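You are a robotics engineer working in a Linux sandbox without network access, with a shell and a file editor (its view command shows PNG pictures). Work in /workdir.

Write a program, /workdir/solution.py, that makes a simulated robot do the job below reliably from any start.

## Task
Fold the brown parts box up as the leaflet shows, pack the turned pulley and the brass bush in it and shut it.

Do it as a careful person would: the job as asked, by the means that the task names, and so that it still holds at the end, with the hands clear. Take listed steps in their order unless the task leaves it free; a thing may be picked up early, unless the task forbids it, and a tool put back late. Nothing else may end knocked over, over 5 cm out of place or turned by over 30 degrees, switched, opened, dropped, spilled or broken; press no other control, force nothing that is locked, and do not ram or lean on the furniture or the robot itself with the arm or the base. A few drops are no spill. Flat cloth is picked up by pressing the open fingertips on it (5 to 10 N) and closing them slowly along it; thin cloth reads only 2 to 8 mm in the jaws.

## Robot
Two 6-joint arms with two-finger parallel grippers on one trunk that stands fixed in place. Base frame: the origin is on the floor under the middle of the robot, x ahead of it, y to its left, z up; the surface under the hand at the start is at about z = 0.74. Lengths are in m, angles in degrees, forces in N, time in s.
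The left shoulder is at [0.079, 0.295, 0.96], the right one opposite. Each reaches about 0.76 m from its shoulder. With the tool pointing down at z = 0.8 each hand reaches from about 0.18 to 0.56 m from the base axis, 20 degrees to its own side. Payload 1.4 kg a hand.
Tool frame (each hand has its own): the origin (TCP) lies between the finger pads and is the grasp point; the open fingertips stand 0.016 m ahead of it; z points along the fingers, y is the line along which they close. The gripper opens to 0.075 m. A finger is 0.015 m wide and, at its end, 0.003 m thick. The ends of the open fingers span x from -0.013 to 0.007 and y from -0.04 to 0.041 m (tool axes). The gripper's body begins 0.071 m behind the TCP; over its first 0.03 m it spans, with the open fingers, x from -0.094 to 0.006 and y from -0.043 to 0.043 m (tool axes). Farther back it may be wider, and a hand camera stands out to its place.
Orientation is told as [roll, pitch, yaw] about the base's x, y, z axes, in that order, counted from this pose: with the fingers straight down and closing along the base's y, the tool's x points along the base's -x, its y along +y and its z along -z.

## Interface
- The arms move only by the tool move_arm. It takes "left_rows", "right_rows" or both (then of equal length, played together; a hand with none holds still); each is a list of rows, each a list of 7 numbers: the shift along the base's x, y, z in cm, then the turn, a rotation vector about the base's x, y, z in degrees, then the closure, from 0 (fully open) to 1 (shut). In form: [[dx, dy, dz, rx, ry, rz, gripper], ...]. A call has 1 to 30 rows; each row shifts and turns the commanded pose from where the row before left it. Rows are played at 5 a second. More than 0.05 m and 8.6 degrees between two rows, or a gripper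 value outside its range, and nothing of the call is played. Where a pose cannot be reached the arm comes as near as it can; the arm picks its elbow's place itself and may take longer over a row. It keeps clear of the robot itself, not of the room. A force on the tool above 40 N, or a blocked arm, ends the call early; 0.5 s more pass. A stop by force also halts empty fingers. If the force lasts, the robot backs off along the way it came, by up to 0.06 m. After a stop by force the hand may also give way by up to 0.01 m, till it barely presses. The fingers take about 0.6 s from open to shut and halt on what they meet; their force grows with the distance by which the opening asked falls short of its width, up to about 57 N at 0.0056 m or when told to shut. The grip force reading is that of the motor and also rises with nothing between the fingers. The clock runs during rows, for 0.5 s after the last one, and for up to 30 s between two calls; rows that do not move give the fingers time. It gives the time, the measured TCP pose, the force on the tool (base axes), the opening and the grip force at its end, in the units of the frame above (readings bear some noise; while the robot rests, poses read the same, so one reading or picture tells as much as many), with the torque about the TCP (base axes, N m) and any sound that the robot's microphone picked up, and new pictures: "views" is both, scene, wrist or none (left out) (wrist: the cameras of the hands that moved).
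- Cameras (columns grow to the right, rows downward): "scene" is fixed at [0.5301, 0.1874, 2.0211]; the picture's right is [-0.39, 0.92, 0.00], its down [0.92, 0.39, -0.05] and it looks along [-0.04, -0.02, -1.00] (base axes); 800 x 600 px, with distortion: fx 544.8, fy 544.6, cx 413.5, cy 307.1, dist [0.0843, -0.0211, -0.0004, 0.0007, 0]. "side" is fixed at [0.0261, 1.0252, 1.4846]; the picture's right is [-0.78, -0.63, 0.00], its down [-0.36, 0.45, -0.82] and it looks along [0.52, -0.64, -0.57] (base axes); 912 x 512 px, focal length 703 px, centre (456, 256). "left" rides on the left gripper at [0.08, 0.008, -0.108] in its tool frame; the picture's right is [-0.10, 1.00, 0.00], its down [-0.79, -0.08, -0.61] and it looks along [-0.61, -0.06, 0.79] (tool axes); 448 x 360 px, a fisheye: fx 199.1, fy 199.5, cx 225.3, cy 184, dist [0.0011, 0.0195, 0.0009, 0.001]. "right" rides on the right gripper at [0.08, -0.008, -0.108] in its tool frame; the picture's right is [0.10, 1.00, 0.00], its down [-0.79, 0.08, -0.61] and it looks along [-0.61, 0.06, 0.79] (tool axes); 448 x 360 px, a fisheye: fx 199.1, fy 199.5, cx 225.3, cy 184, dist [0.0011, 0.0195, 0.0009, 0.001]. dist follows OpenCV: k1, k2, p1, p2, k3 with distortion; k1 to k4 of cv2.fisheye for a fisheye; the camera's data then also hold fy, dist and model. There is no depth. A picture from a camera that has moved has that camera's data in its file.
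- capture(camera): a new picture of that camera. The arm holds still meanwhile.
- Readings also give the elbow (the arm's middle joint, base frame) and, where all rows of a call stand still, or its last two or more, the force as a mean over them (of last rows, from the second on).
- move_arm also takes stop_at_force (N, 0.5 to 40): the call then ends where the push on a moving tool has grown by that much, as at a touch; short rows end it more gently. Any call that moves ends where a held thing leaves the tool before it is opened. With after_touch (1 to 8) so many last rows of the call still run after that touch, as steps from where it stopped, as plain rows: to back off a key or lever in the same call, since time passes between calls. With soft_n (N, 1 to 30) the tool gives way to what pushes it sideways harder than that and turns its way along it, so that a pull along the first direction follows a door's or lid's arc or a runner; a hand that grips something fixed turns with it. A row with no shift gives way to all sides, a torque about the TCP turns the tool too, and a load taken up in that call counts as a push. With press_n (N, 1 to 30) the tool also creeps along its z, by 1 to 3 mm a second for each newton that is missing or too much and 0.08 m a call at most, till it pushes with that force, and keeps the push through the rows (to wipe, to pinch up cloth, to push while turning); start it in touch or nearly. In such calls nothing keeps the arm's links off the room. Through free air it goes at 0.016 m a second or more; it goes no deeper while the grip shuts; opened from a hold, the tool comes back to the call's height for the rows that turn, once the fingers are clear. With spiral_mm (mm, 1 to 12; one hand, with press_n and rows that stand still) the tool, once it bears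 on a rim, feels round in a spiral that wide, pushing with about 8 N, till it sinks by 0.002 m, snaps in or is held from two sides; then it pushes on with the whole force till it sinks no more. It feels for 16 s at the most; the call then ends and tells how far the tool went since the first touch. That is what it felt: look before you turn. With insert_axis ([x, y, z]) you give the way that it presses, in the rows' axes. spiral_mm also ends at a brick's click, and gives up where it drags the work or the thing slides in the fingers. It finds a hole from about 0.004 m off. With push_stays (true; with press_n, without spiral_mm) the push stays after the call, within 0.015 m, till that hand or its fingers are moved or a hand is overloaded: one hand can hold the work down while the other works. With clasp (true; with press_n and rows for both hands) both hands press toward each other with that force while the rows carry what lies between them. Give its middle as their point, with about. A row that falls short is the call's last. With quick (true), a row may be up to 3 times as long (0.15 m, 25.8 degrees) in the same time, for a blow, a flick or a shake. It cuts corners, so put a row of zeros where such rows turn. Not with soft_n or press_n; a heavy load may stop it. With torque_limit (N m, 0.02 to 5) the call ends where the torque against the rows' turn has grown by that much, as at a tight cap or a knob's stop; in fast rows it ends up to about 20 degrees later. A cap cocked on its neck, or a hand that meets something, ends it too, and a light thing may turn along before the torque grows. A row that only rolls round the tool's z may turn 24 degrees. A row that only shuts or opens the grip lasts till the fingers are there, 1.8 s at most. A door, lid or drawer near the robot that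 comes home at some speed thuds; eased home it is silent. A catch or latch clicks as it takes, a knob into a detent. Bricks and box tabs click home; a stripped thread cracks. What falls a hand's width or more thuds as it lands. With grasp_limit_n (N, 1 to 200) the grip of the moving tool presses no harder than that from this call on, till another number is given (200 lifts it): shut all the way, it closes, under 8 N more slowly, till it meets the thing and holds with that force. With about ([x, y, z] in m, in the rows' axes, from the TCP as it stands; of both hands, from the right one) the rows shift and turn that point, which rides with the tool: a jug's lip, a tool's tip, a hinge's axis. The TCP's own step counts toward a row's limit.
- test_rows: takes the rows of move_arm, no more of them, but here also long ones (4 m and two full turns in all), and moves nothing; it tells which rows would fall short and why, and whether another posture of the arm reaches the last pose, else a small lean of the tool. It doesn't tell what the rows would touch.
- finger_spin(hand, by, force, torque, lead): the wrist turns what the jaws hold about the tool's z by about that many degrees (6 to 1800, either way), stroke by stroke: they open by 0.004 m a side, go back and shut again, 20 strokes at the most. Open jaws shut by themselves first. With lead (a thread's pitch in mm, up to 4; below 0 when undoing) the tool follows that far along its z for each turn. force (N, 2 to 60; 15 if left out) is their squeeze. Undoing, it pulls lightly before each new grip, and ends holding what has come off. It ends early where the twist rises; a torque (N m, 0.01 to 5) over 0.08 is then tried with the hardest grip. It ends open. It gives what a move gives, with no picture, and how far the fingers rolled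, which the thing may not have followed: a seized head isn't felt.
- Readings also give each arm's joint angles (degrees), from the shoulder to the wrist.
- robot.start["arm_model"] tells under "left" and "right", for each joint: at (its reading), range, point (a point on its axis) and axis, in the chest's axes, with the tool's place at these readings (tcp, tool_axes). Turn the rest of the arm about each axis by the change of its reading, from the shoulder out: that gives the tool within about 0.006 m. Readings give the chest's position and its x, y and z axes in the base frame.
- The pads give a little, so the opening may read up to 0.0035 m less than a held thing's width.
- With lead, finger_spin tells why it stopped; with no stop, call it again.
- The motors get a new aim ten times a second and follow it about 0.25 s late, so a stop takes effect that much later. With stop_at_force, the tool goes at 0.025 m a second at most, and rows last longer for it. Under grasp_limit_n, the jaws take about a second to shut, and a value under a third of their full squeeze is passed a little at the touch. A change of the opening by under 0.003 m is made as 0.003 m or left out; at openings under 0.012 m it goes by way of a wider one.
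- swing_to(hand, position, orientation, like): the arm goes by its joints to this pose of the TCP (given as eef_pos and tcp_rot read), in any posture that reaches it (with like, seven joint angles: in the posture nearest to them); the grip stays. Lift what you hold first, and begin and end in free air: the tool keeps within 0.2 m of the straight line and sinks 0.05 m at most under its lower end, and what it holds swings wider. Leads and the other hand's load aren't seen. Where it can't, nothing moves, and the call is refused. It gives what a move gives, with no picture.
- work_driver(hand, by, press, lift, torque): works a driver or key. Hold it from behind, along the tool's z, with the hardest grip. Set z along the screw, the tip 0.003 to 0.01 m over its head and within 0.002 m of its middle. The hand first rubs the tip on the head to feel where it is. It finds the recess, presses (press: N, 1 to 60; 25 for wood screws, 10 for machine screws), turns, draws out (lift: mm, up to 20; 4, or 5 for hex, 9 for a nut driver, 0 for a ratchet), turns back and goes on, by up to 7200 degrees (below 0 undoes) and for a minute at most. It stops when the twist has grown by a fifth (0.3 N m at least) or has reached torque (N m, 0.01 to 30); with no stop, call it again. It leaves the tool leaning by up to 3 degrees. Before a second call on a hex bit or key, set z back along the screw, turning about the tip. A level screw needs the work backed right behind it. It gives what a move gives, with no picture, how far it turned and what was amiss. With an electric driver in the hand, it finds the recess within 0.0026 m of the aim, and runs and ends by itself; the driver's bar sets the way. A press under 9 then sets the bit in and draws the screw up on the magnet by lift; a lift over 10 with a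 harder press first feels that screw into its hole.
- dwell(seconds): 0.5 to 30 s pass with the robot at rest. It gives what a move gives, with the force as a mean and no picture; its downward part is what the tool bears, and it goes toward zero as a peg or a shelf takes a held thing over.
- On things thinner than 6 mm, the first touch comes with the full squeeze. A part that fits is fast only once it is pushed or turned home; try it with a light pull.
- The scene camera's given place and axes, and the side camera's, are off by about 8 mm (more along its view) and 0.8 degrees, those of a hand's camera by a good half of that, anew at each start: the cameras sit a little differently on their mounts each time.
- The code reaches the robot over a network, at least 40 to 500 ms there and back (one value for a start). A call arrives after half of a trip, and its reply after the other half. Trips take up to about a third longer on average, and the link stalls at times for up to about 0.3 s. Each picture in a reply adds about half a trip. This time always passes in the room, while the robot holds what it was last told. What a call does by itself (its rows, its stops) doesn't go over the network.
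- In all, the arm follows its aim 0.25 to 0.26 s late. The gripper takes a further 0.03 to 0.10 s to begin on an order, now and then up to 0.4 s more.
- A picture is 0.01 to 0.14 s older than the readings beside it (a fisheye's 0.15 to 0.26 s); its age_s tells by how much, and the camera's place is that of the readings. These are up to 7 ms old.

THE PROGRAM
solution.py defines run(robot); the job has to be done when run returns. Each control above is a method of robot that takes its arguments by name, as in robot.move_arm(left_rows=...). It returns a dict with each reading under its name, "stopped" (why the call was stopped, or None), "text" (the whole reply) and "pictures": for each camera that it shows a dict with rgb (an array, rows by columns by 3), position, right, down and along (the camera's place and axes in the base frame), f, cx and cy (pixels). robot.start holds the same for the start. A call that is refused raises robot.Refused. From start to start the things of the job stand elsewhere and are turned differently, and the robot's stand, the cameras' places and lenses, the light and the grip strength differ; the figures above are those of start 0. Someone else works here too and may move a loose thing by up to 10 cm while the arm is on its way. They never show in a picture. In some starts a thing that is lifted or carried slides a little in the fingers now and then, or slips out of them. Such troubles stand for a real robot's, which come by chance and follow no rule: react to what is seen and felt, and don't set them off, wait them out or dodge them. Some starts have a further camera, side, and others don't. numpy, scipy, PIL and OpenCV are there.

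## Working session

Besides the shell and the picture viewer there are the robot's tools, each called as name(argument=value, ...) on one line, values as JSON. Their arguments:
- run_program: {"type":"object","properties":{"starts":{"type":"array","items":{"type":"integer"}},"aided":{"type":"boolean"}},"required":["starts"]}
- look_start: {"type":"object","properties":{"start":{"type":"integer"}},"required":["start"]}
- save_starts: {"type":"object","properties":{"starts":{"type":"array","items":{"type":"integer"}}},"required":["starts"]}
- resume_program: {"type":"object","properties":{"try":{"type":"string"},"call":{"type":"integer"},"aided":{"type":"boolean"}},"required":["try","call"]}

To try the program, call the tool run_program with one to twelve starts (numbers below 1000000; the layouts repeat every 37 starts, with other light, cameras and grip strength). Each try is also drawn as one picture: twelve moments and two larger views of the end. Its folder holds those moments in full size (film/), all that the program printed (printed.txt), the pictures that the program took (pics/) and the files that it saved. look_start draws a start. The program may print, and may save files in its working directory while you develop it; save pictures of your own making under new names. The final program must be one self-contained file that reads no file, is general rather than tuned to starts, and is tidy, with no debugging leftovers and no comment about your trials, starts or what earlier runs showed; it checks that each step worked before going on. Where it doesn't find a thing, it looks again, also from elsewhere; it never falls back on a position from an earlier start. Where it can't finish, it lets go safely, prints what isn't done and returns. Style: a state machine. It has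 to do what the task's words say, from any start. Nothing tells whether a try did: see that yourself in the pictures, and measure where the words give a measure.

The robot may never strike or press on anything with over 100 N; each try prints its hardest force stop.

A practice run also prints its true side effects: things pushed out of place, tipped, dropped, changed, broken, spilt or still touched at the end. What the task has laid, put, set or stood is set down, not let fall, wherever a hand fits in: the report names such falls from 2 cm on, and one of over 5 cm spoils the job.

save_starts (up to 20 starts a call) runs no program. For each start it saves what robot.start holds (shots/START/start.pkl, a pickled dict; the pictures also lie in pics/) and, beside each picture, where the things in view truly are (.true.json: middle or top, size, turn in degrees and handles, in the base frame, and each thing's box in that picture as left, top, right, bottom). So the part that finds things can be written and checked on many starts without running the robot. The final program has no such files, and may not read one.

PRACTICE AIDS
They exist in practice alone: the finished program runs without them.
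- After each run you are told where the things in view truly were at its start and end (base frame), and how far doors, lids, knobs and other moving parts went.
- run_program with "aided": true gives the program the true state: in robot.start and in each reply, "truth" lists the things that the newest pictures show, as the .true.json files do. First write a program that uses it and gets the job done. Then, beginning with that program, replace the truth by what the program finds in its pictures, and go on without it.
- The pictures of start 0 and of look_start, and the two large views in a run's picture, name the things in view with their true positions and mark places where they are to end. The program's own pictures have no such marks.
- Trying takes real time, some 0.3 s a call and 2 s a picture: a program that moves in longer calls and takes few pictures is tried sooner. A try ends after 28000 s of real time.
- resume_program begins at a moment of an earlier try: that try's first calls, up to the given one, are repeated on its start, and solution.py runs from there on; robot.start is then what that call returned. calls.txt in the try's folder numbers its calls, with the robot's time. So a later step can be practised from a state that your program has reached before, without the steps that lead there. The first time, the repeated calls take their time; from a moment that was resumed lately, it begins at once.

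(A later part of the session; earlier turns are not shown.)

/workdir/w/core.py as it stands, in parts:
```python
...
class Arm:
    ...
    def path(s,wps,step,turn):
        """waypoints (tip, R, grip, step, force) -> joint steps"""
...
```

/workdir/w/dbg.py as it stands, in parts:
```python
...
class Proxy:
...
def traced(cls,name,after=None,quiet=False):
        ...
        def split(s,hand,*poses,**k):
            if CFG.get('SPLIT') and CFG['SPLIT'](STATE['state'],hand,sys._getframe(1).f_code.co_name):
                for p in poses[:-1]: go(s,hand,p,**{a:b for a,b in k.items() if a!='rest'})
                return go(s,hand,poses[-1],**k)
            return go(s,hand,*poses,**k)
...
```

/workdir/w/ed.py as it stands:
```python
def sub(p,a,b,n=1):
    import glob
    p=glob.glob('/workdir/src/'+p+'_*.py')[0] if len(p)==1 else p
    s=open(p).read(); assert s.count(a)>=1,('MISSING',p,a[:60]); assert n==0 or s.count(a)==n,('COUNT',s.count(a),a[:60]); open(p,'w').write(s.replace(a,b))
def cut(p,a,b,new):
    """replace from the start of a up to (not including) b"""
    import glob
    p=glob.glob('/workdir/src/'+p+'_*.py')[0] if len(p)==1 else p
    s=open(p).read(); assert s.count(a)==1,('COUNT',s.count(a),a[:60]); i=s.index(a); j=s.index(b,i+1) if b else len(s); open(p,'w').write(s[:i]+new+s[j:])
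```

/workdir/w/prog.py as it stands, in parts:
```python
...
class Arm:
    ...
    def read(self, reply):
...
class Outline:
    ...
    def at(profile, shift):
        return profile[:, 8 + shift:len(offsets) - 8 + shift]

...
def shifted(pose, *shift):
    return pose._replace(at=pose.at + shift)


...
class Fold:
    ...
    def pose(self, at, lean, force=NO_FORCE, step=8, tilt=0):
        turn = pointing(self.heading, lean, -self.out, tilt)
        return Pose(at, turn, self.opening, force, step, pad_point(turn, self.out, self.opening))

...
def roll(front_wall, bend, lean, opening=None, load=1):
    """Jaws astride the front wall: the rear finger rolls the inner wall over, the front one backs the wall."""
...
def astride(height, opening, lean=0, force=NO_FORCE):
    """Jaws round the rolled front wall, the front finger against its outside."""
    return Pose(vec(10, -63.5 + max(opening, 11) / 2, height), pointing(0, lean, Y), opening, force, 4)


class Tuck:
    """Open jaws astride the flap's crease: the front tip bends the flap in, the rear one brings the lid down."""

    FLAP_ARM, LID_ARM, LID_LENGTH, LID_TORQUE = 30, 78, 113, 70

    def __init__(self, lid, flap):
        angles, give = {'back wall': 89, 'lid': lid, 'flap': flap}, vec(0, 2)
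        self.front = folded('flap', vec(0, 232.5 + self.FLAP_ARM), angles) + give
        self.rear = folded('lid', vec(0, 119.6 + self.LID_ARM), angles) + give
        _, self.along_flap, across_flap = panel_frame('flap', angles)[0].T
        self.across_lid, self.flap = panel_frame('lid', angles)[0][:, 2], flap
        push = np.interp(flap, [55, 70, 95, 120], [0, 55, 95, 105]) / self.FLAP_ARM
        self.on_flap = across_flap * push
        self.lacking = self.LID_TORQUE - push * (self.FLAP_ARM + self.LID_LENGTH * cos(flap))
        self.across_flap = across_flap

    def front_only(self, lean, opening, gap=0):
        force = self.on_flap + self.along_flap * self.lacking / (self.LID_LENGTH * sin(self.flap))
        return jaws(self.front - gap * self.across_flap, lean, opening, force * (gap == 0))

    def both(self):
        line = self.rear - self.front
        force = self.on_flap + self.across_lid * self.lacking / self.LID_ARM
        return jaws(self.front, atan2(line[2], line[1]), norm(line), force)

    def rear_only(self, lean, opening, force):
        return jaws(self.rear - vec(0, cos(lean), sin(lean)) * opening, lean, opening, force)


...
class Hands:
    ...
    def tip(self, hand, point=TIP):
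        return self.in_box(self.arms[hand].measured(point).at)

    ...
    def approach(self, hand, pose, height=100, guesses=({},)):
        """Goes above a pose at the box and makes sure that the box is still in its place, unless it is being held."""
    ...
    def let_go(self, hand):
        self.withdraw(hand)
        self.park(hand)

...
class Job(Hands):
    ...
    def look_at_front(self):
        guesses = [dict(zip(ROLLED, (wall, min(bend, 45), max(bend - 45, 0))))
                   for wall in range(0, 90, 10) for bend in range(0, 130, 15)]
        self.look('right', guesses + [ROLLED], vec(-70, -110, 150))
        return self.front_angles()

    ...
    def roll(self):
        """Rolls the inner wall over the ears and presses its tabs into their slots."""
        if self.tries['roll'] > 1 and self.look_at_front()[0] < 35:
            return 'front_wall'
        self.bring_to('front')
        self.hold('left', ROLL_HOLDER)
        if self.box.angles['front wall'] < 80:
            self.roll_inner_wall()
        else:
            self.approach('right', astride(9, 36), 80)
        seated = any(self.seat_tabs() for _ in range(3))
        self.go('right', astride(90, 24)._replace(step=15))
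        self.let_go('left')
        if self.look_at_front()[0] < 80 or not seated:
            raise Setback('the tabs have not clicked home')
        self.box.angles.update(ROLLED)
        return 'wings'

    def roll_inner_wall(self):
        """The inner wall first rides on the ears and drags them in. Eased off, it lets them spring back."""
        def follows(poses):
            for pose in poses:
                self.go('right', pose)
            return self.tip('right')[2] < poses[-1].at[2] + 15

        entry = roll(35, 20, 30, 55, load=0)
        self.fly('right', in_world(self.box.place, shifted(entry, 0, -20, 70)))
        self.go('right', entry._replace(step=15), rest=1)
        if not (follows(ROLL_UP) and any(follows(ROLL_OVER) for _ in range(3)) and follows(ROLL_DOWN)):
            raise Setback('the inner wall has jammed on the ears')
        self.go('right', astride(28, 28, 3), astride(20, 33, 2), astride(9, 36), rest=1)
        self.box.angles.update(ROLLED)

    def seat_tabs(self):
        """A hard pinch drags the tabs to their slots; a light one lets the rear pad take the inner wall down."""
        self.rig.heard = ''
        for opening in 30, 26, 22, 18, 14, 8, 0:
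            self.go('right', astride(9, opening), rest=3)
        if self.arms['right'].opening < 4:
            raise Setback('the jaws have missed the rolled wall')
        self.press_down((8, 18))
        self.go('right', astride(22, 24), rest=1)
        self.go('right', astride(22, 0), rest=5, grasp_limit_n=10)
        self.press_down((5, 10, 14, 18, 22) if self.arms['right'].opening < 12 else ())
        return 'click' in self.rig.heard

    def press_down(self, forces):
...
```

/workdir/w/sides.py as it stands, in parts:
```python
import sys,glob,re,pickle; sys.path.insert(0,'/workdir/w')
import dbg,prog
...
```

```bash
cd /workdir; cat > /tmp/e1.py <<'E'
import sys; sys.path.insert(0,'/workdir/w')
from ed import *
sub('j',"""            self.approach('right', astride(9, 36), 80)
        seated = any(self.seat_tabs() for _ in range(3))
        self.go('right', astride(90, 24)._replace(step=15))
        self.let_go('left')
        if self.look_at_front()[0] < 80 or not seated:
""","""            self.approach('right', OVER_THE_ROLL, 80)
            self.go('right', OVER_THE_ROLL, astride(9, 36), rest=1)
        for _ in range(5):
            if 'click' not in self.rig.heard:
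                self.seat_tabs()
        self.go('right', astride(90, 24)._replace(step=15))
        self.let_go('left')
        if self.look_at_front()[0] < 80 or 'click' not in self.rig.heard:
""")
sub('j',"""        entry = roll(35, 20, 30, 55, load=0)
""","""        entry, self.rig.heard = roll(35, 20, 30, 55, load=0), ''
""")
sub('j',"""        self.rig.heard = ''
        for opening in 30""","""        for opening in 30""")
sub('j',"""        if self.arms['right'].opening < 4:
            raise""","""        if self.arms['right'].opening < 4 and 'click' not in self.rig.heard:
            raise""")
sub('j',"""if self.arms['right'].opening < 12 else ())
        return 'click' in self.rig.heard
""","""if self.arms['right'].opening < 12 else ())
""")
sub('f',"""class Tuck:
""","""OVER_THE_ROLL = shifted(astride(14, 50), 0, -9, 0)._replace(step=8)


class Tuck:
""")
E
python3 /tmp/e1.py; grep -n "def shifted" src/*.py; cat build; ls runs/119_start3796 | grep -E "^s_3[0-9][0-9]\."; grep -n "=====" runs/119_start3796/out.txt
```

```text
src/e_rig.py:7:def shifted(pose, *shift):
#!/bin/bash
# ./build        -> dev stub (w/dbg.py + w/cfg.py drive w/prog.py);  ./build final -> clean file
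cd /workdir; cat src/[a-y]_*.py > w/prog.py
if [ "$1" = final ]; then cp w/prog.py solution.py; else printf "import sys\nsys.path.insert(0, '/workdir/w')\ndef run(robot):\n    import dbg\n    dbg.run(robot)\n" > solution.py; fi
s_304.pkl
s_307.pkl
s_310.pkl
s_317.pkl
s_320.pkl
s_324.pkl
s_333.pkl
s_343.pkl
s_344.pkl
s_346.pkl
1:   0    0.0 ===== survey
8:  11   15.1 ===== calibrate
17:  29   70.3 ===== clear
34:  61  124.6 ===== place
63: 131  284.4 ===== sides
78: 186  410.2 ===== ears
104: 307  694.5 ===== front_wall
114: 344  790.9 ===== roll
122: 405  881.2 ===== wings
140: 469 1028.6 ===== flap
151: 504 1111.0 ===== back_wall
158: 529 1176.0 ===== pack
178: 586 1262.0 ===== check_lid
180: 589 1268.4 ===== shut
226: 640 1339.8 ===== check_lid
```

```bash
cd /workdir; cat > w/cfg.py <<'E'
TRACE=['seat_tabs'];PEEK=['seat_tabs'];GO=('roll',);PEEKGO=('roll',);CAM='scene';MAXSET=1;RESUME='/workdir/runs/119_start3796/s_344.pkl';STOP='wings'
E
./build; cat > w/gl2 <<'E'
#!/bin/bash
cut -c1-170 /workdir/runs/$1/out.txt | sed -n "${2:-1,\$}p" | awk '/ go /{g=$0; getline; if ($0 !~ /TRUE/) {print g; print; next}; sub(/^ *[0-9]+ +[0-9.]+ +TRUE +/,""); print g " |" $0; next} {print}' | cut -c1-5,13-190 | grep -v "held thing"
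E
chmod +x w/gl2
```

```text
(no output)
```

resume_program(try="119_start3796", call=344, aided=true)

```text
start 3796: the program ran to its end; ended at 884 s after 86 calls; force stops 0; side effects: none; picture: runs/121_start3796/film.png
truly, at the start (base frame, m): brown parts box middle [0.51, 0.127, 0.741], turned 21.0 degrees; turned pulley middle [0.388, -0.257, 0.748], turned 71.0 degrees; brown parts box inside top [0.51, 0.128, 0.743], turned 21.0 degrees; brass bush middle [0.432, -0.122, 0.749], turned -120.0 degrees; brown parts box lid flap middle [0.419, 0.367, 0.741], turned to -0.0 degrees (shut 90.0, open 0.0); brown parts box lid middle [0.448, 0.291, 0.741], turned to -0.0 degrees (shut 90.0, open 0.0); brown parts box left lid wing middle [0.346, 0.255, 0.741], turned to 0.0 degrees (shut 90.0, open 0.0); brown parts box right lid wing middle [0.547, 0.332, 0.741], turned to 0.0 degrees (shut 90.0, open 0.0); brown parts box back wall middle [0.478, 0.211, 0.741], turned to -0.0 degrees (shut 90.0, open 0.0); brown parts box left back ear middle [0.367, 0.166, 0.741], turned to 0.0 degrees (shut 90.0, open 0.0); leaflet middle [0.73, 0.467, 0.873], turned -94.0 degrees; brown parts box right back ear middle [0.592, 0.251, 0.741], turned to 0.0 degrees (shut 90.0, open 0.0)
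truly, at the end (base frame, m): brown parts box middle [0.36, -0.055, 0.742], turned 0.0 degrees; turned pulley middle [0.421, -0.344, 0.748], turned 57.0 degrees; brown parts box inside top [0.36, -0.053, 0.743], turned 0.0 degrees; brass bush middle [0.55, -0.225, 0.749], turned -127.0 degrees; brown parts box wall top middle [0.36, -0.113, 0.8], turned to 80.0 degrees (shut 90.0, open 0.0); brown parts box left front ear middle [0.297, -0.113, 0.771], turned to 89.6 degrees (shut 90.0, open 0.0); brown parts box front wall middle [0.36, -0.117, 0.771], turned to 89.6 degrees (shut 90.0, open 0.0); brown parts box inner wall middle [0.36, -0.11, 0.772], turned to 99.1 degrees (shut 90.0, open 0.0); brown parts box left side middle [0.268, -0.055, 0.771], turned to 89.6 degrees (shut 90.0, open 0.0); brown parts box right front ear middle [0.422, -0.114, 0.771], turned to 89.6 degrees (shut 90.0, open 0.0); brown parts box left back ear middle [0.298, 0.005, 0.771], turned to 86.7 degrees (shut 90.0, open 0.0); brown parts box right side middle [0.452, -0.055, 0.771], turned to 89.4 degrees (shut 90.0, open 0.0); brown parts box right back ear middle [0.423, 0.004, 0.771], turned to 87.2 degrees (shut 90.0, open 0.0); brown parts box back wall middle [0.36, 0.036, 0.742], turned to -0.0 degrees (shut 90.0, open 0.0); brown parts box lid flap middle [0.361, 0.202, 0.742], turned to 0.0 degrees (shut 90.0, open 0.0); brown parts box left lid wing middle [0.253, 0.125, 0.742], turned to 0.3 degrees (shut 90.0, open 0.0)
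truly, parts that move: brown parts box lid flap turns from 90 (shut) to 0 (open) degrees: -0 at the start, -0 to 0.1 on the way, 0 at the end; brown parts box lid turns from 90 (shut) to 0 (open) degrees: -0 at the start, -0.2 to 1.1 on the way, 0.2 at the end; brown parts box left lid wing turns from 90 (shut) to 0 (open) degrees: 0 at the start, -0.1 to 0.4 on the way, 0.3 at the end; brown parts box right lid wing turns from 90 (shut) to 0 (open) degrees: 0 at the start, -0.1 to 0.3 on the way, 0.3 at the end; brown parts box back wall turns from 90 (shut) to 0 (open) degrees: -0 at the start, -0.7 to 0.7 on the way, -0 at the end; brown parts box left back ear turns from 90 (shut) to 0 (open) degrees: 0 at the start, -30 to 146.7 on the way, 86.7 at the end; brown parts box right back ear turns from 90 (shut) to 0 (open) degrees: 0 at the start, -27.9 to 147.6 on the way, 87.2 at the end; brown parts box left side turns from 90 (shut) to 0 (open) degrees: -0 at the start, -0 to 147.5 on the way, 89.6 at the end
The box is folded, packed and shut.
```

```bash
cd /workdir; w/gl2 121_start3796 '/seat_tabs/,$' 2>/dev/null || w/gl2 121_start3796
```

```text
 385 seat_tabs
 386   go r [10.0 -48.5 9.0] miss [3.4 -0.4 4.4] op 28.2 /2 F [1.5 1.0 2.0] |iw62
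 389   go r [10.0 -50.5 9.0] miss [2.5 0.5 3.4] op 26.0 /5 F [-0.3 -0.0 0.1] |iw64
 392   go r [10.0 -52.5 9.0] miss [2.8 1.4 5.6] op 22.0 /2 F [-0.8 0.1 0.0] |wt82 iw83
 395   go r [10.0 -54.5 9.0] miss [3.2 1.8 5.9] op 17.8 /2 F [-0.6 0.2 1.1] |wt77 iw92
 397   go r [10.0 -56.5 9.0] miss [4.0 2.8 6.5] op 15.8 /16 F [1.1 -0.3 2.3] |fw89 wt75 iw96
 399   go r [10.0 -58.0 9.0] miss [4.9 1.3 6.7] op 8.8 /17 F [2.4 1.2 3.4] |wt70 iw110
 401   go r [10.0 -58.0 9.0] miss [4.7 1.1 6.6] op 8.8 /18 F [2.4 1.5 1.8] |
 403   go r [10.0 -58.0 13.6] miss [4.6 0.6 1.5] op 8.8 /17 F [-1.0 0.8 1.7] |
 405   go r [10.0 -58.0 13.1] miss [4.1 0.0 0.4] op 9.0 /17 F [0.5 2.1 14.1] |wt71 iw109
 407   go r [10.0 -58.0 13.6] miss [4.0 0.7 2.6] op 9.0 /18 F [-2.0 0.6 -1.8] |
 409   go r [10.0 -51.5 13.6] miss [0.9 -0.1 0.2] op 24.0 /0 F [-1.8 -0.9 0.9] |wt70
 411   go r [10.0 -51.5 22.0] miss [1.5 0.4 -0.9] op 24.0 /0 F [0.8 0.4 -1.7] |
 413   go r [10.0 -58.0 22.0] miss [-0.9 0.2 -1.3] op 9.9 /10 F [0.6 1.3 -0.3] |
 415   go r [10.0 -58.0 18.7] miss [-1.2 -0.1 0.3] op 9.9 /9 F [0.5 0.9 9.5] |
 417   TEXT heard: click, click
 417   go r [10.0 -58.0 17.1] miss [-1.4 -0.4 -2.9] op 9.5 /7 F [-0.1 0.9 9.3] |wt80 iw100
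 419   go r [10.0 -58.0 14.1] miss [-1.1 -0.1 0.6] op 9.2 /7 F [-0.9 0.6 6.1] |
 421   go r [10.0 -51.5 14.1] miss [0.7 0.1 1.0] op 24.2 /0 F [-1.5 0.1 1.1] |iw99
 423  TRUE seat_tabs   
 424  go r [10.0 -51.5 90.0] miss [3.1 1.0 -0.6] op 24.2 /0 F [-0.4 -0.4 0.0] |
 429 locate v3 r OK  m146 c0.00 s0.00 [353.0 -58.7 -0.9] mv [0.4 2.2 0.3] err [-7.0 -3.7 -0.7] | fw89 wt82 iw98 | T fw90 wt80 iw99
 429 ===== wings
 430 TRUE stop   
 430 END setbacks {} real 122 s cpu 13 s
```

```bash
cd /workdir; grep -n "opening\|heard\|click" w/dry2.py; cat w/dryall; cat w/cfg_full.py
```

```text
8:        s.start=pickle.load(open(f'/workdir/shots/{i}/start.pkl','rb')); s.t=0; s.n=0; s.pics=0; s.mingap=(999,''); s.job=None; s.cmd={}; s.low={}; s.openings={h:75 for h in HANDS}
10:        r=dict(s.start,stopped=None,text='heard: click, click',time=s.t); s.n+=1
15:            o=a.aim.opening
20:            r[h+'_opening']=o/1e3
#!/bin/bash
cd /workdir; (python3 w/dry2.py $(seq 0 2 36) > /tmp/d1 2>&1 & python3 w/dry2.py $(seq 1 2 35) > /tmp/d2 2>&1; wait; sort -n /tmp/d1 /tmp/d2 | sed -E "s/'//g; s/ +/ /g" | cut -c1-230 | head -${1:-14})
TRACE='push_blank carry_box poke fold_over turn_ear pick set_down back_off raise_back_wall tuck seat_tabs'.split()
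PEEK='poke turn_ear fold_over raise_back_wall set_down seat_tabs tuck'.split()
GO=('shut',); PEEKGO=('shut',)
CAM='scene'
MAXSET=4
def patch(dbg):
    import prog
    dbg.traced(prog.Job,'hold',after=lambda s,res,hand,pose,*a,**k: pose.at[2]>50 and dbg.log('HOLD',dbg.STATE['state'],pose.at,s.tip(hand)-pose.at,'op',s.arms[hand].opening),quiet=True)
```

```bash
cd /workdir; cat w/dry2.py
```

```text
"""dry run of the program with an ideal fake robot and no vision"""
import sys,pickle,time,traceback; sys.path.insert(0,'/workdir/w')
import prog,geo,numpy as np
from prog import *
class Fake:
    class Refused(Exception): pass
    def __init__(s,i):
        s.start=pickle.load(open(f'/workdir/shots/{i}/start.pkl','rb')); s.t=0; s.n=0; s.pics=0; s.mingap=(999,''); s.job=None; s.cmd={}; s.low={}; s.openings={h:75 for h in HANDS}
    def reply(s,**k):
        r=dict(s.start,stopped=None,text='heard: click, click',time=s.t); s.n+=1
        for h,a in s.job.arms.items():
            p,R=a.chain(a.aim.joints)[:2]; R=R@DOWN
            r[h+'_eef_pos']=(p+TABLE_TOP)/1e3; r[h+'_tcp_rot']=[atan2(R[2,1],R[2,2]),atan2(-R[2,0],np.hypot(*R[:2,0])),atan2(R[1,0],R[0,0])]
            j=np.zeros(7); j[a.JOINTS]=a.aim.joints; r[h+'_joint angles']=j
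            o=a.aim.opening
            if o<2:
                o=2; tip=a.aimed().at
                for f in traceback.walk_stack(None):
                    if f[0].f_code.co_name in('pick','set_down'): o=f[0].f_locals['part'].width
            r[h+'_opening']=o/1e3
        return r
    def move_arm(s,left_rows=None,right_rows=None,**k):
        for rows in left_rows,right_rows:
            if rows is not None:
                rows=np.array(rows); assert 1<=len(rows)<=30 and norm(rows[:,:3]).max()<5 and norm(rows[:,3:6]).max()<8.6 and 0<=rows[:,6].min() and rows[:,6].max()<=1
                n=len(rows)
        B=[]
        for h,rows in ('left',left_rows),('right',right_rows):
            a=s.job.arms[h]; p,R=s.cmd.setdefault(h,a.reading); L=[]
            for row in np.array(rows if rows is not None else [[0.]*7]):
                p,R=p+row[:3]*10,rotation(row[3:6])@R; L.append((p,R))
            s.cmd[h]=p,R; B.append(a.unfold(*map(np.array,zip(*L)))[1])
            if rows is not None:
                e,a.errors=a.errors,0*a.errors; m=a.posture(*map(np.array,zip(*L)))[2].min(); a.errors=e; lf=s.job.room.gap(B[-1]).min()
                for v,kind in (m,'body'),(lf-5,'leaflet'):
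                    if v<-3:
                        w=' '.join([f[0].f_code.co_name+':%d'%f[1] for f in traceback.walk_stack(None) if 'prog' in f[0].f_code.co_filename and f[0].f_code.co_name not in('play','move','go','run','enter','<genexpr>','fly')][:2])
                        s.low[h[0],kind,w]=min(round(v),s.low.get((h[0],kind,w),0))
        g=gap_between(*B).min()
        where=[f[0].f_code.co_name+':%d'%f[1] for f in traceback.walk_stack(None) if 'prog' in f[0].f_code.co_filename and f[0].f_code.co_name not in('play','move','go','run','enter','<genexpr>')][:3]
        if g<s.mingap[0]: s.mingap=(round(g),where)
        if g<22 and 'g' in sys.argv:
            G=norm(B[0][:,:,None]-B[1][:,None])-RADII[:,None]-RADII; print('   gap %.0f'%g,[int(k) for k in np.unravel_index(G.argmin(),G.shape)],len(G),where)
        s.t+=n/5+.9; return s.reply()
    def dwell(s,seconds): s.t+=seconds; return s.reply()
    def capture(s,camera): s.t+=.6; s.pics+=1; return s.reply()
    def swing_to(s,**k): return s.reply()
def main(i,verbose=False,real=None):
    T=geo.things(i); b=T['brown parts box']; true=np.r_[np.array(b['centre'][:2])*1e3,b['yaw']]
    parts={k:np.array(T[n]['centre'])*(1e3,1e3,0) for k,n in (('pulley','turned pulley'),('bush','brass bush'))}
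    r=Fake(i); job=r.job=Job(r); V=[View(r.start['pictures'][k]) for k in ('scene','left','right')]
    draw=job.room.draw; job.room.draw=lambda views,place: draw(V*2,true)
    if real:
        c=[l.split()[0] for l in open(real+'/out.txt') if '===== clear' in l][0]; old=pickle.load(open(real+'/s_%s.pkl'%c,'rb'))[0]
        old.room.draw([v.refresh() for v in old.views],old.box.place); job.room.inside,job.room.apart=old.room.inside,old.room.apart; job.room.draw=lambda *a:None; true=old.box.place
        for h in HANDS: job.arms[h].errors=old.arms[h].errors
    job.view=lambda hand: (r.capture(hand),(lambda v:(setattr(v,'arm',job.arms[hand]),v)[1])(copy(V[1])))[1]
    job.box.search=lambda views:[true]
    def locate(view,guesses=({},),calibrate=False):
        job.box.lessons[view.arm.hand]+=1
        for n in guesses[0]: job.box.angles.setdefault(n,0)
        return True
    job.box.locate=locate
    job.spot_part=lambda view,part,*a,**k: parts[part.name]
    sd=job.set_down
    def set_down(part,start,end,*a): sd(part,start,end,*a); parts[part.name]=end.at*(1,1,0); info.append('set %s %s'%(part.name[0],np.rint(end.at[:2])))
    job.set_down=set_down; info=[]; cnt=Counter()
    for n in 'push_blank','carry_box':
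        def w(*a,f=getattr(job,n),n=n): cnt[n]+=1; f(*a); verbose and print(n,np.rint(job.box.place))
        setattr(job,n,w)
    import json; LF=json.load(open('/workdir/w/leaflets.json')).get(str(i)); worst=[999,None]
    pc=Planner.carry
    def carry(s,place,goal,angles):
        res=pc(s,place,goal,angles)
        if LF:
            P=abs((placed(res[3],card_points(angles,10))-vec(*LF[:2]))@about_z(LF[2]))[...,:2]-(210,96.5)
            g=(norm(np.maximum(P,0))+np.minimum(P.max(-1),0)).min()
            if g<worst[0]: worst[:]=round(g),np.rint(goal)
        return res
    Planner.carry=carry
    en=job.enter
    def enter(state):
        if verbose: print(state,round(r.t),r.n,r.mingap); r.mingap=(999,'')
        try: return en(state)
        except Setback as e:
            info.append('SETBACK %s %s @%s'%(state,e,' '.join('%s:%d'%(f.name,f.lineno) for f in traceback.extract_tb(e.__traceback__) if 'prog' in f.filename))); return 'done'
    job.enter=enter; t=time.time()
    import io,contextlib
    with contextlib.redirect_stdout(sys.stdout if verbose else io.StringIO()): job.run()
    Planner.carry=pc
    if worst[0]<40: print(i,'LEAFLET',*worst,'carries',cnt['carry_box'],flush=True)
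    bad=[x.replace('enter:','').replace('SETBACK ','') for x in info if 'SETBACK' in x]
    if r.low: print(i,'LOW',*['%s %s %s %d;'%(*k,v) for k,v in r.low.items()],flush=True)
    if verbose or bad or r.mingap[0]<10 or cnt['push_blank']>6: print(i,np.rint(true),*cnt.values(),'t%d'%r.t,r.mingap if r.mingap[0]<10 else '',*(info if verbose else bad),flush=True)
    if verbose and job.planner: print({k:(np.rint(v),job.planner.shortfall(k,v[None])) for k,v in job.planner.places.items()})
    return job
if __name__=='__main__':
    ids=[int(a) for a in sys.argv[1:] if a.isdigit()]
    reals=[a.split('_') for a in sys.argv[1:] if '_' in a]
    for r_,s in reals: main(int(s)%37,'v' in sys.argv,'/workdir/runs/%03d_start%s'%(int(r_),s))
    for i in ids or (() if reals else range(37)): main(i,'v' in sys.argv)
```

```bash
cd /workdir; python3 - <<'E'
s=open('w/dry2.py').read()
s=s.replace("text='heard: click, click',time=s.t); s.n+=1","text='heard: click, click' if any(f[0].f_code.co_name=='press_down' for f in traceback.walk_stack(None)) else '',time=s.t); s.n+=1")
s=s.replace("o=f[0].f_locals['part'].width\n","o=f[0].f_locals['part'].width\n                    if f[0].f_code.co_name=='seat_tabs': o=9\n")
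open('w/dry2.py','w').write(s)
E
cat > w/cfg_full.py <<'E'
TRACE='push_blank carry_box poke fold_over turn_ear pick set_down back_off raise_back_wall tuck seat_tabs'.split()
PEEK='poke turn_ear fold_over raise_back_wall set_down tuck'.split()
GO=('shut','roll'); PEEKGO=()
CAM='scene'
MAXSET=6
def patch(dbg):
    import prog
    dbg.traced(prog.Job,'hold',after=lambda s,res,hand,pose,*a,**k: pose.at[2]>50 and dbg.log('HOLD',dbg.STATE['state'],pose.at,s.tip(hand)-pose.at,'op',s.arms[hand].opening),quiet=True)
E
./build; timeout 500 python3 w/dry2.py 3 34 2>&1 | tail; 
cat > w/cfg.py <<'E'
TRACE=['seat_tabs'];PEEK=['seat_tabs'];GO=('roll',);PEEKGO=('roll',);CAM='scene';MAXSET=1;RESUME='/workdir/runs/119_start3808/s_501.pkl';STOP='wings'
E
```

```text
(no output)
```

resume_program(try="119_start3808", call=501, aided=true)

```text
start 3808: the program ran to its end; ended at 1195 s after 50 calls; force stops 0; side effects: none; picture: runs/122_start3808/film.png
truly, at the start (base frame, m): brown parts box middle [0.468, 0.214, 0.741], turned 114.0 degrees; turned pulley middle [0.583, -0.033, 0.748], turned -139.0 degrees; brown parts box inside top [0.467, 0.213, 0.743], turned 114.0 degrees; brass bush middle [0.368, -0.065, 0.749], turned -128.0 degrees; brown parts box right back ear middle [0.339, 0.287, 0.741], turned to 0.0 degrees (shut 90.0, open 0.0); brown parts box right side middle [0.418, 0.324, 0.741], turned to -0.0 degrees (shut 90.0, open 0.0); brown parts box back wall middle [0.386, 0.176, 0.741], turned to -0.0 degrees (shut 90.0, open 0.0); brown parts box right lid wing middle [0.261, 0.238, 0.741], turned to 0.0 degrees (shut 90.0, open 0.0); brown parts box lid middle [0.308, 0.141, 0.741], turned to -0.0 degrees (shut 90.0, open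 0.0); brown parts box right front ear middle [0.498, 0.36, 0.741], turned to -0.0 degrees (shut 90.0, open 0.0); brown parts box front wall middle [0.551, 0.252, 0.741], turned to -0.0 degrees (shut 90.0, open 0.0); brown parts box wall top middle [0.58, 0.265, 0.741], turned to -0.0 degrees (shut 90.0, open 0.0); brown parts box lid flap middle [0.234, 0.108, 0.741], turned to -0.0 degrees (shut 90.0, open 0.0); brown parts box left back ear middle [0.438, 0.068, 0.741], turned to 0.0 degrees (shut 90.0, open 0.0); brown parts box left side middle [0.518, 0.104, 0.741], turned to -0.0 degrees (shut 90.0, open 0.0); brown parts box left lid wing middle [0.35, 0.042, 0.741], turned to 0.0 degrees (shut 90.0, open 0.0)
truly, at the end (base frame, m): brown parts box middle [0.389, -0.001, 0.742], turned 19.0 degrees; turned pulley middle [0.576, -0.262, 0.748], turned -161.0 degrees; brown parts box inside top [0.389, 0.001, 0.743], turned 19.0 degrees; brass bush middle [0.516, -0.222, 0.749], turned -155.0 degrees; brown parts box wall top middle [0.409, -0.056, 0.8], turned to 80.0 degrees (shut 90.0, open 0.0); brown parts box left front ear middle [0.349, -0.077, 0.771], turned to 89.6 degrees (shut 90.0, open 0.0); brown parts box front wall middle [0.41, -0.059, 0.771], turned to 89.6 degrees (shut 90.0, open 0.0); brown parts box inner wall middle [0.407, -0.053, 0.772], turned to 99.2 degrees (shut 90.0, open 0.0); brown parts box left side middle [0.302, -0.031, 0.771], turned to 89.2 degrees (shut 90.0, open 0.0); brown parts box left back ear middle [0.311, 0.034, 0.771], turned to 87.9 degrees (shut 90.0, open 0.0); brown parts box right side middle [0.476, 0.029, 0.771], turned to 89.3 degrees (shut 90.0, open 0.0); brown parts box right back ear middle [0.429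, 0.076, 0.771], turned to 87.1 degrees (shut 90.0, open 0.0); brown parts box lid flap middle [0.305, 0.242, 0.742], turned to -0.0 degrees (shut 90.0, open 0.0); brown parts box back wall middle [0.359, 0.085, 0.742], turned to -0.0 degrees (shut 90.0, open 0.0); leaflet middle [0.281, 0.675, 0.873], turned -47.0 degrees; brown parts box lid middle [0.331, 0.165, 0.742], turned to 0.2 degrees (shut 90.0, open 0.0)
truly, parts that move: brown parts box right back ear turns from 90 (shut) to 0 (open) degrees: 0 at the start, 0 to 87.4 on the way, 87.1 at the end; brown parts box right side turns from 90 (shut) to 0 (open) degrees: -0 at the start, -0 to 90.2 on the way, 89.3 at the end; brown parts box back wall turns from 90 (shut) to 0 (open) degrees: -0 at the start, -0 to 2.4 on the way, -0 at the end; brown parts box right lid wing turns from 90 (shut) to 0 (open) degrees: 0 at the start, 0 to 0.5 on the way, 0.4 at the end; brown parts box lid turns from 90 (shut) to 0 (open) degrees: -0 at the start, -0.1 to 0.2 on the way, 0.2 at the end; brown parts box right front ear turns from 90 (shut) to 0 (open) degrees: -0 at the start, -0 to 100.3 on the way, 89.6 at the end; brown parts box front wall turns from 90 (shut) to 0 (open) degrees: -0 at the start, -0 to 90 on the way, 89.6 at the end; brown parts box wall top turns from 90 (shut) to 0 (open) degrees: -0 at the start, -0 to 97.3 on the way, 80 at the end
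The box is folded, packed and shut.
```

```bash
cd /workdir; w/gl2 122_start3808
```

```text
 501 ===== roll
 503 locate v1 r OK  m150 c0.01 s0.00 [400.9 0.2 379.5] mv [0.3 -0.2 -0.1] err [11.9 1.2 0.4] | fw90 wt82 iw98 | T fw90 wt76 iw103
 505 locate v2 l OK  m165 c0.01 s0.00 [400.2 0.5 379.7] mv [-0.8 0.2 0.2] err [11.2 1.5 0.5]
 509 locate v3 r OK  m123 c0.01 s0.01 [401.1 1.8 379.8] mv [0.9 1.3 0.2] err [12.1 2.8 0.6]
 510  go r [10.0 -45.5 9.0] miss [-0.3 -1.4 1.7] op 36.0 /0 F [-0.4 0.4 1.2] |[389.0 -1.0 19.1]  ls89 rs90 lfe90 lbe88 rbe87 fw90 wt77 iw102
 511 seat_tabs
 512   go r [10.0 -48.5 9.0] miss [-0.9 -1.0 -0.1] op 29.9 /0 F [-0.1 0.0 -0.6] |
 514   go r [10.0 -50.5 9.0] miss [-1.1 -0.4 0.1] op 25.8 /0 F [1.7 1.4 -0.1] |
 516   go r [10.0 -52.5 9.0] miss [-1.9 -0.8 -3.6] op 21.8 /0 F [2.6 0.7 -1.0] |
 518   go r [10.0 -54.5 9.0] miss [-1.5 -0.5 -3.5] op 18.0 /0 F [2.0 1.9 -1.2] |
 520   go r [10.0 -56.5 9.0] miss [-1.8 -0.7 -3.3] op 13.9 /0 F [2.6 0.3 -0.3] |wt78 iw101
 522   go r [10.0 -58.0 9.0] miss [-1.8 -0.9 -3.2] op 9.2 /8 F [2.3 0.4 0.1] |
 524   go r [10.0 -58.0 9.0] miss [-1.8 -1.4 -3.2] op 8.5 /59 F [4.4 0.5 -0.5] |iw102
 526   go r [10.0 -58.0 5.8] miss [-1.9 -1.4 -0.6] op 8.5 /59 F [-0.7 -0.4 2.5] |
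 528   go r [10.0 -51.5 5.8] miss [1.0 0.0 0.9] op 24.5 /1 F [-2.8 -1.6 0.5] |iw101
 530   go r [10.0 -51.5 22.0] miss [-1.2 -0.4 -4.0] op 24.5 /0 F [-0.1 0.4 -1.0] |
 532   go r [10.0 -58.0 22.0] miss [-0.6 -1.0 -3.4] op 9.2 /14 F [3.5 -0.6 0.2] |wt79
 534   go r [10.0 -58.0 16.6] miss [-1.4 -1.3 0.8] op 9.2 /13 F [2.9 1.0 10.2] |
 536   go r [10.0 -58.0 15.3] miss [-1.5 -1.4 1.5] op 9.2 /14 F [0.3 1.1 12.8] |
 538   TEXT heard: click, click
 538   go r [10.0 -58.0 14.9] miss [-1.7 -2.1 -0.1] op 9.5 /13 F [-0.4 0.1 16.6] |iw100
 540   go r [10.0 -58.0 14.8] miss [-1.0 -1.3 0.2] op 9.2 /12 F [-1.9 0.9 4.5] |
 542   go r [10.0 -51.5 14.8] miss [1.1 -1.4 1.6] op 24.1 /0 F [-2.9 -0.8 0.2] |iw99
 544  TRUE seat_tabs   
 545  go r [10.0 -51.5 90.0] miss [1.6 -0.6 -1.9] op 24.1 /0 F [0.2 -0.2 -0.4] |
 550 locate v4 r OK  m156 c0.01 s0.00 [402.2 0.7 379.9] mv [1.1 -1.0 0.1] err [13.2 1.7 0.7] | fw90 wt82 iw98 | T fw90 wt80 iw99
 550 ===== wings
 551 TRUE stop   
 551 END setbacks {} real 75 s cpu 12 s
```

```bash
cd /workdir; cp w/cfg_full.py w/cfg.py; ./build; rm -rf /tmp/src_123; cp -r src /tmp/src_123
```

```text
(no output)
```

run_program(starts=[3834,3836,3838,3839,3844,3847,3845,3811,3817,3820,3832,3846], aided=true)

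```text
start 3834: the program ran to its end; ended at 1518 s after 689 calls; force stops 1, the hardest at 40 N; side effects: none; picture: runs/123_start3834/film.png
truly, at the start (base frame, m): brown parts box middle [0.489, 0.135, 0.741], turned -160.0 degrees; turned pulley middle [0.27, -0.162, 0.748], turned 169.0 degrees; brown parts box inside top [0.49, 0.134, 0.743], turned -160.0 degrees; brass bush middle [0.368, -0.254, 0.749], turned -71.0 degrees; brown parts box right front ear middle [0.346, 0.177, 0.741], turned to -0.0 degrees (shut 90.0, open 0.0); brown parts box right side middle [0.376, 0.094, 0.741], turned to -0.0 degrees (shut 90.0, open 0.0); brown parts box front wall middle [0.458, 0.221, 0.741], turned to -0.0 degrees (shut 90.0, open 0.0); brown parts box wall top middle [0.447, 0.251, 0.741], turned to -0.0 degrees (shut 90.0, open 0.0); brown parts box inner wall middle [0.436, 0.281, 0.741], turned to -0.0 degrees (shut 90.0, open 0.0); brown parts box right back ear middle [0.406, 0.012, 0.741], turned to 0.0 degrees (shut 90.0, open 0.0); brown parts box back wall middle [0.52, 0.05, 0.741], turned to -0.0 degrees (shut 90.0, open 0.0); brown parts box left front ear middle [0.573, 0.259, 0.741], turned to -0.0 degrees (shut 90.0, open 0.0); brown parts box left side middle [0.603, 0.176, 0.741], turned to -0.0 degrees (shut 90.0, open 0.0); brown parts box right lid wing middle [0.449, -0.07, 0.741], turned to 0.0 degrees (shut 90.0, open 0.0); brown parts box lid middle [0.549, -0.031, 0.741], turned to -0.0 degrees (shut 90.0, open 0.0); brown parts box left back ear middle [0.632, 0.094, 0.741], turned to 0.0 degrees (shut 90.0, open 0.0)
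truly, at the end (base frame, m): brown parts box middle [0.364, -0.046, 0.741], turned 2.0 degrees; turned pulley middle [0.327, -0.048, 0.751], turned 109.0 degrees; brown parts box inside top [0.364, -0.045, 0.743], turned 2.0 degrees; brass bush middle [0.387, -0.051, 0.752], turned -74.0 degrees; brown parts box left front ear middle [0.304, -0.107, 0.771], turned to 89.6 degrees (shut 90.0, open 0.0); brown parts box wall top middle [0.366, -0.105, 0.8], turned to 80.6 degrees (shut 90.0, open 0.0); brown parts box front wall middle [0.366, -0.108, 0.771], turned to 89.6 degrees (shut 90.0, open 0.0); brown parts box inner wall middle [0.366, -0.101, 0.772], turned to 98.6 degrees (shut 90.0, open 0.0); brown parts box lid flap middle [0.366, -0.097, 0.775], turned to 87.9 degrees (shut 90.0, open 0.0); brown parts box left side middle [0.273, -0.049, 0.771], turned to 89.3 degrees (shut 90.0, open 0.0); brown parts box left lid wing middle [0.28, -0.045, 0.779], turned to 97.4 degrees (shut 90.0, open 0.0); brown parts box right front ear middle [0.428, -0.103, 0.771], turned to 89.6 degrees (shut 90.0, open 0.0); brown parts box left back ear middle [0.3, 0.01, 0.771], turned to 89.5 degrees (shut 90.0, open 0.0); brown parts box lid middle [0.364, -0.039, 0.8], turned to 91.9 degrees (shut 90.0, open 0.0); brown parts box back wall middle [0.362, 0.016, 0.771], turned to 87.8 degrees (shut 90.0, open 0.0); brown parts box right back ear middle [0.425, 0.014, 0.771], turned to 89.5 degrees (shut 90.0, open 0.0)
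truly, parts that move: brown parts box right front ear turns from 90 (shut) to 0 (open) degrees: -0 at the start, -27.9 to 139.9 on the way, 89.6 at the end; brown parts box right side turns from 90 (shut) to 0 (open) degrees: -0 at the start, -0 to 146.9 on the way, 89.7 at the end; brown parts box front wall turns from 90 (shut) to 0 (open) degrees: -0 at the start, -0.2 to 90.5 on the way, 89.6 at the end; brown parts box wall top turns from 90 (shut) to 0 (open) degrees: -0 at the start, -0 to 97.5 on the way, 80.6 at the end; brown parts box inner wall turns from 90 (shut) to 0 (open) degrees: -0 at the start, -0 to 109.9 on the way, 98.6 at the end; brown parts box right back ear turns from 90 (shut) to 0 (open) degrees: 0 at the start, -27.9 to 145.4 on the way, 89.5 at the end; brown parts box back wall turns from 90 (shut) to 0 (open) degrees: -0 at the start, -1.1 to 90.4 on the way, 87.8 at the end; brown parts box left front ear turns from 90 (shut) to 0 (open) degrees: -0 at the start, -32.7 to 138.7 on the way, 89.6 at the end
ears: the left hand cannot reach [547.  41.  63.]
ears: stopped in row 6 (right hand): the force on the tool passed its limit at 40 N (the readings are from after the stop); the commanded pose is now the measured one
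The box is folded, packed and shut.

start 3836: the program ran to its end; ended at 1258 s after 591 calls; force stops 0; side effects: none; picture: runs/123_start3836/film.png
truly, at the start (base frame, m): brown parts box middle [0.471, 0.199, 0.741], turned -85.0 degrees; turned pulley middle [0.283, 0.055, 0.748], turned 76.0 degrees; brown parts box inside top [0.473, 0.199, 0.743], turned -85.0 degrees; brass bush middle [0.397, -0.066, 0.749], turned 19.0 degrees; brown parts box inner wall middle [0.317, 0.186, 0.741], turned to -0.0 degrees (shut 90.0, open 0.0); brown parts box wall top middle [0.349, 0.188, 0.741], turned to -0.0 degrees (shut 90.0, open 0.0); brown parts box front wall middle [0.381, 0.191, 0.741], turned to -0.0 degrees (shut 90.0, open 0.0); brown parts box left front ear middle [0.374, 0.311, 0.741], turned to -0.0 degrees (shut 90.0, open 0.0); brown parts box left side middle [0.461, 0.319, 0.741], turned to -0.0 degrees (shut 90.0, open 0.0); brown parts box right front ear middle [0.394, 0.071, 0.741], turned to -0.0 degrees (shut 90.0, open 0.0); brown parts box right side middle [0.481, 0.078, 0.741], turned to -0.0 degrees (shut 90.0, open 0.0); brown parts box back wall middle [0.562, 0.206, 0.741], turned to -0.0 degrees (shut 90.0, open 0.0); brown parts box left back ear middle [0.549, 0.326, 0.741], turned to 0.0 degrees (shut 90.0, open 0.0); brown parts box right back ear middle [0.569, 0.086, 0.741], turned to 0.0 degrees (shut 90.0, open 0.0); brown parts box lid middle [0.647, 0.213, 0.741], turned to -0.0 degrees (shut 90.0, open 0.0); brown parts box left lid wing middle [0.641, 0.321, 0.741], turned to 0.0 degrees (shut 90.0, open 0.0)
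truly, at the end (base frame, m): brown parts box middle [0.369, -0.065, 0.741], turned -1.0 degrees; turned pulley middle [0.331, -0.062, 0.751], turned 15.0 degrees; brown parts box inside top [0.369, -0.064, 0.743], turned -1.0 degrees; brass bush middle [0.391, -0.063, 0.752], turned -17.0 degrees; brown parts box left front ear middle [0.306, -0.123, 0.771], turned to 89.6 degrees (shut 90.0, open 0.0); brown parts box wall top middle [0.368, -0.124, 0.8], turned to 80.7 degrees (shut 90.0, open 0.0); brown parts box front wall middle [0.368, -0.127, 0.771], turned to 89.6 degrees (shut 90.0, open 0.0); brown parts box inner wall middle [0.368, -0.12, 0.772], turned to 98.5 degrees (shut 90.0, open 0.0); brown parts box lid flap middle [0.368, -0.116, 0.776], turned to 88.2 degrees (shut 90.0, open 0.0); brown parts box right front ear middle [0.43, -0.124, 0.77], turned to 89.6 degrees (shut 90.0, open 0.0); brown parts box left side middle [0.277, -0.064, 0.771], turned to 89.5 degrees (shut 90.0, open 0.0); brown parts box left lid wing middle [0.286, -0.06, 0.78], turned to 101.2 degrees (shut 90.0, open 0.0); brown parts box lid middle [0.369, -0.058, 0.8], turned to 91.5 degrees (shut 90.0, open 0.0); brown parts box left back ear middle [0.307, -0.006, 0.771], turned to 89.5 degrees (shut 90.0, open 0.0); brown parts box back wall middle [0.369, -0.003, 0.771], turned to 87.8 degrees (shut 90.0, open 0.0); brown parts box right back ear middle [0.431, -0.008, 0.77], turned to 89.5 degrees (shut 90.0, open 0.0)
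truly, parts that move: brown parts box inner wall turns from 90 (shut) to 0 (open) degrees: -0 at the start, -0 to 110.4 on the way, 98.5 at the end; brown parts box wall top turns from 90 (shut) to 0 (open) degrees: -0 at the start, -0 to 97.5 on the way, 80.7 at the end; brown parts box front wall turns from 90 (shut) to 0 (open) degrees: -0 at the start, -0.6 to 91.1 on the way, 89.6 at the end; brown parts box left front ear turns from 90 (shut) to 0 (open) degrees: -0 at the start, -28 to 139.4 on the way, 89.6 at the end; brown parts box left side turns from 90 (shut) to 0 (open) degrees: -0 at the start, -0 to 147.1 on the way, 89.5 at the end; brown parts box right front ear turns from 90 (shut) to 0 (open) degrees: -0 at the start, -26.8 to 140.4 on the way, 89.6 at the end; brown parts box right side turns from 90 (shut) to 0 (open) degrees: -0 at the start, -0 to 146.1 on the way, 90.5 at the end; brown parts box back wall turns from 90 (shut) to 0 (open) degrees: -0 at the start, -0.9 to 90.4 on the way, 87.8 at the end
The box is folded, packed and shut.

start 3838: the program ran to its end; ended at 1367 s after 577 calls; force stops 0; side effects: none; picture: runs/123_start3838/film.png
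truly, at the start (base frame, m): brown parts box middle [0.275, 0.163, 0.741], turned -95.0 degrees; turned pulley middle [0.409, -0.234, 0.748], turned 80.0 degrees; brown parts box inside top [0.276, 0.162, 0.743], turned -95.0 degrees; brass bush middle [0.38, -0.061, 0.749], turned 108.0 degrees; brown parts box back wall middle [0.365, 0.155, 0.741], turned to -0.0 degrees (shut 90.0, open 0.0); brown parts box left back ear middle [0.372, 0.275, 0.741], turned to 0.0 degrees (shut 90.0, open 0.0); brown parts box left side middle [0.285, 0.283, 0.741], turned to -0.0 degrees (shut 90.0, open 0.0); brown parts box lid middle [0.45, 0.148, 0.741], turned to -0.0 degrees (shut 90.0, open 0.0); brown parts box left lid wing middle [0.462, 0.255, 0.741], turned to 0.0 degrees (shut 90.0, open 0.0); brown parts box front wall middle [0.184, 0.17, 0.741], turned to -0.0 degrees (shut 90.0, open 0.0); brown parts box left front ear middle [0.197, 0.29, 0.741], turned to -0.0 degrees (shut 90.0, open 0.0); brown parts box right back ear middle [0.352, 0.035, 0.741], turned to 0.0 degrees (shut 90.0, open 0.0); brown parts box right side middle [0.264, 0.042, 0.741], turned to -0.0 degrees (shut 90.0, open 0.0); brown parts box wall top middle [0.152, 0.173, 0.741], turned to -0.0 degrees (shut 90.0, open 0.0); brown parts box right lid wing middle [0.444, 0.04, 0.741], turned to 0.0 degrees (shut 90.0, open 0.0); brown parts box lid flap middle [0.531, 0.141, 0.741], turned to -0.0 degrees (shut 90.0, open 0.0)
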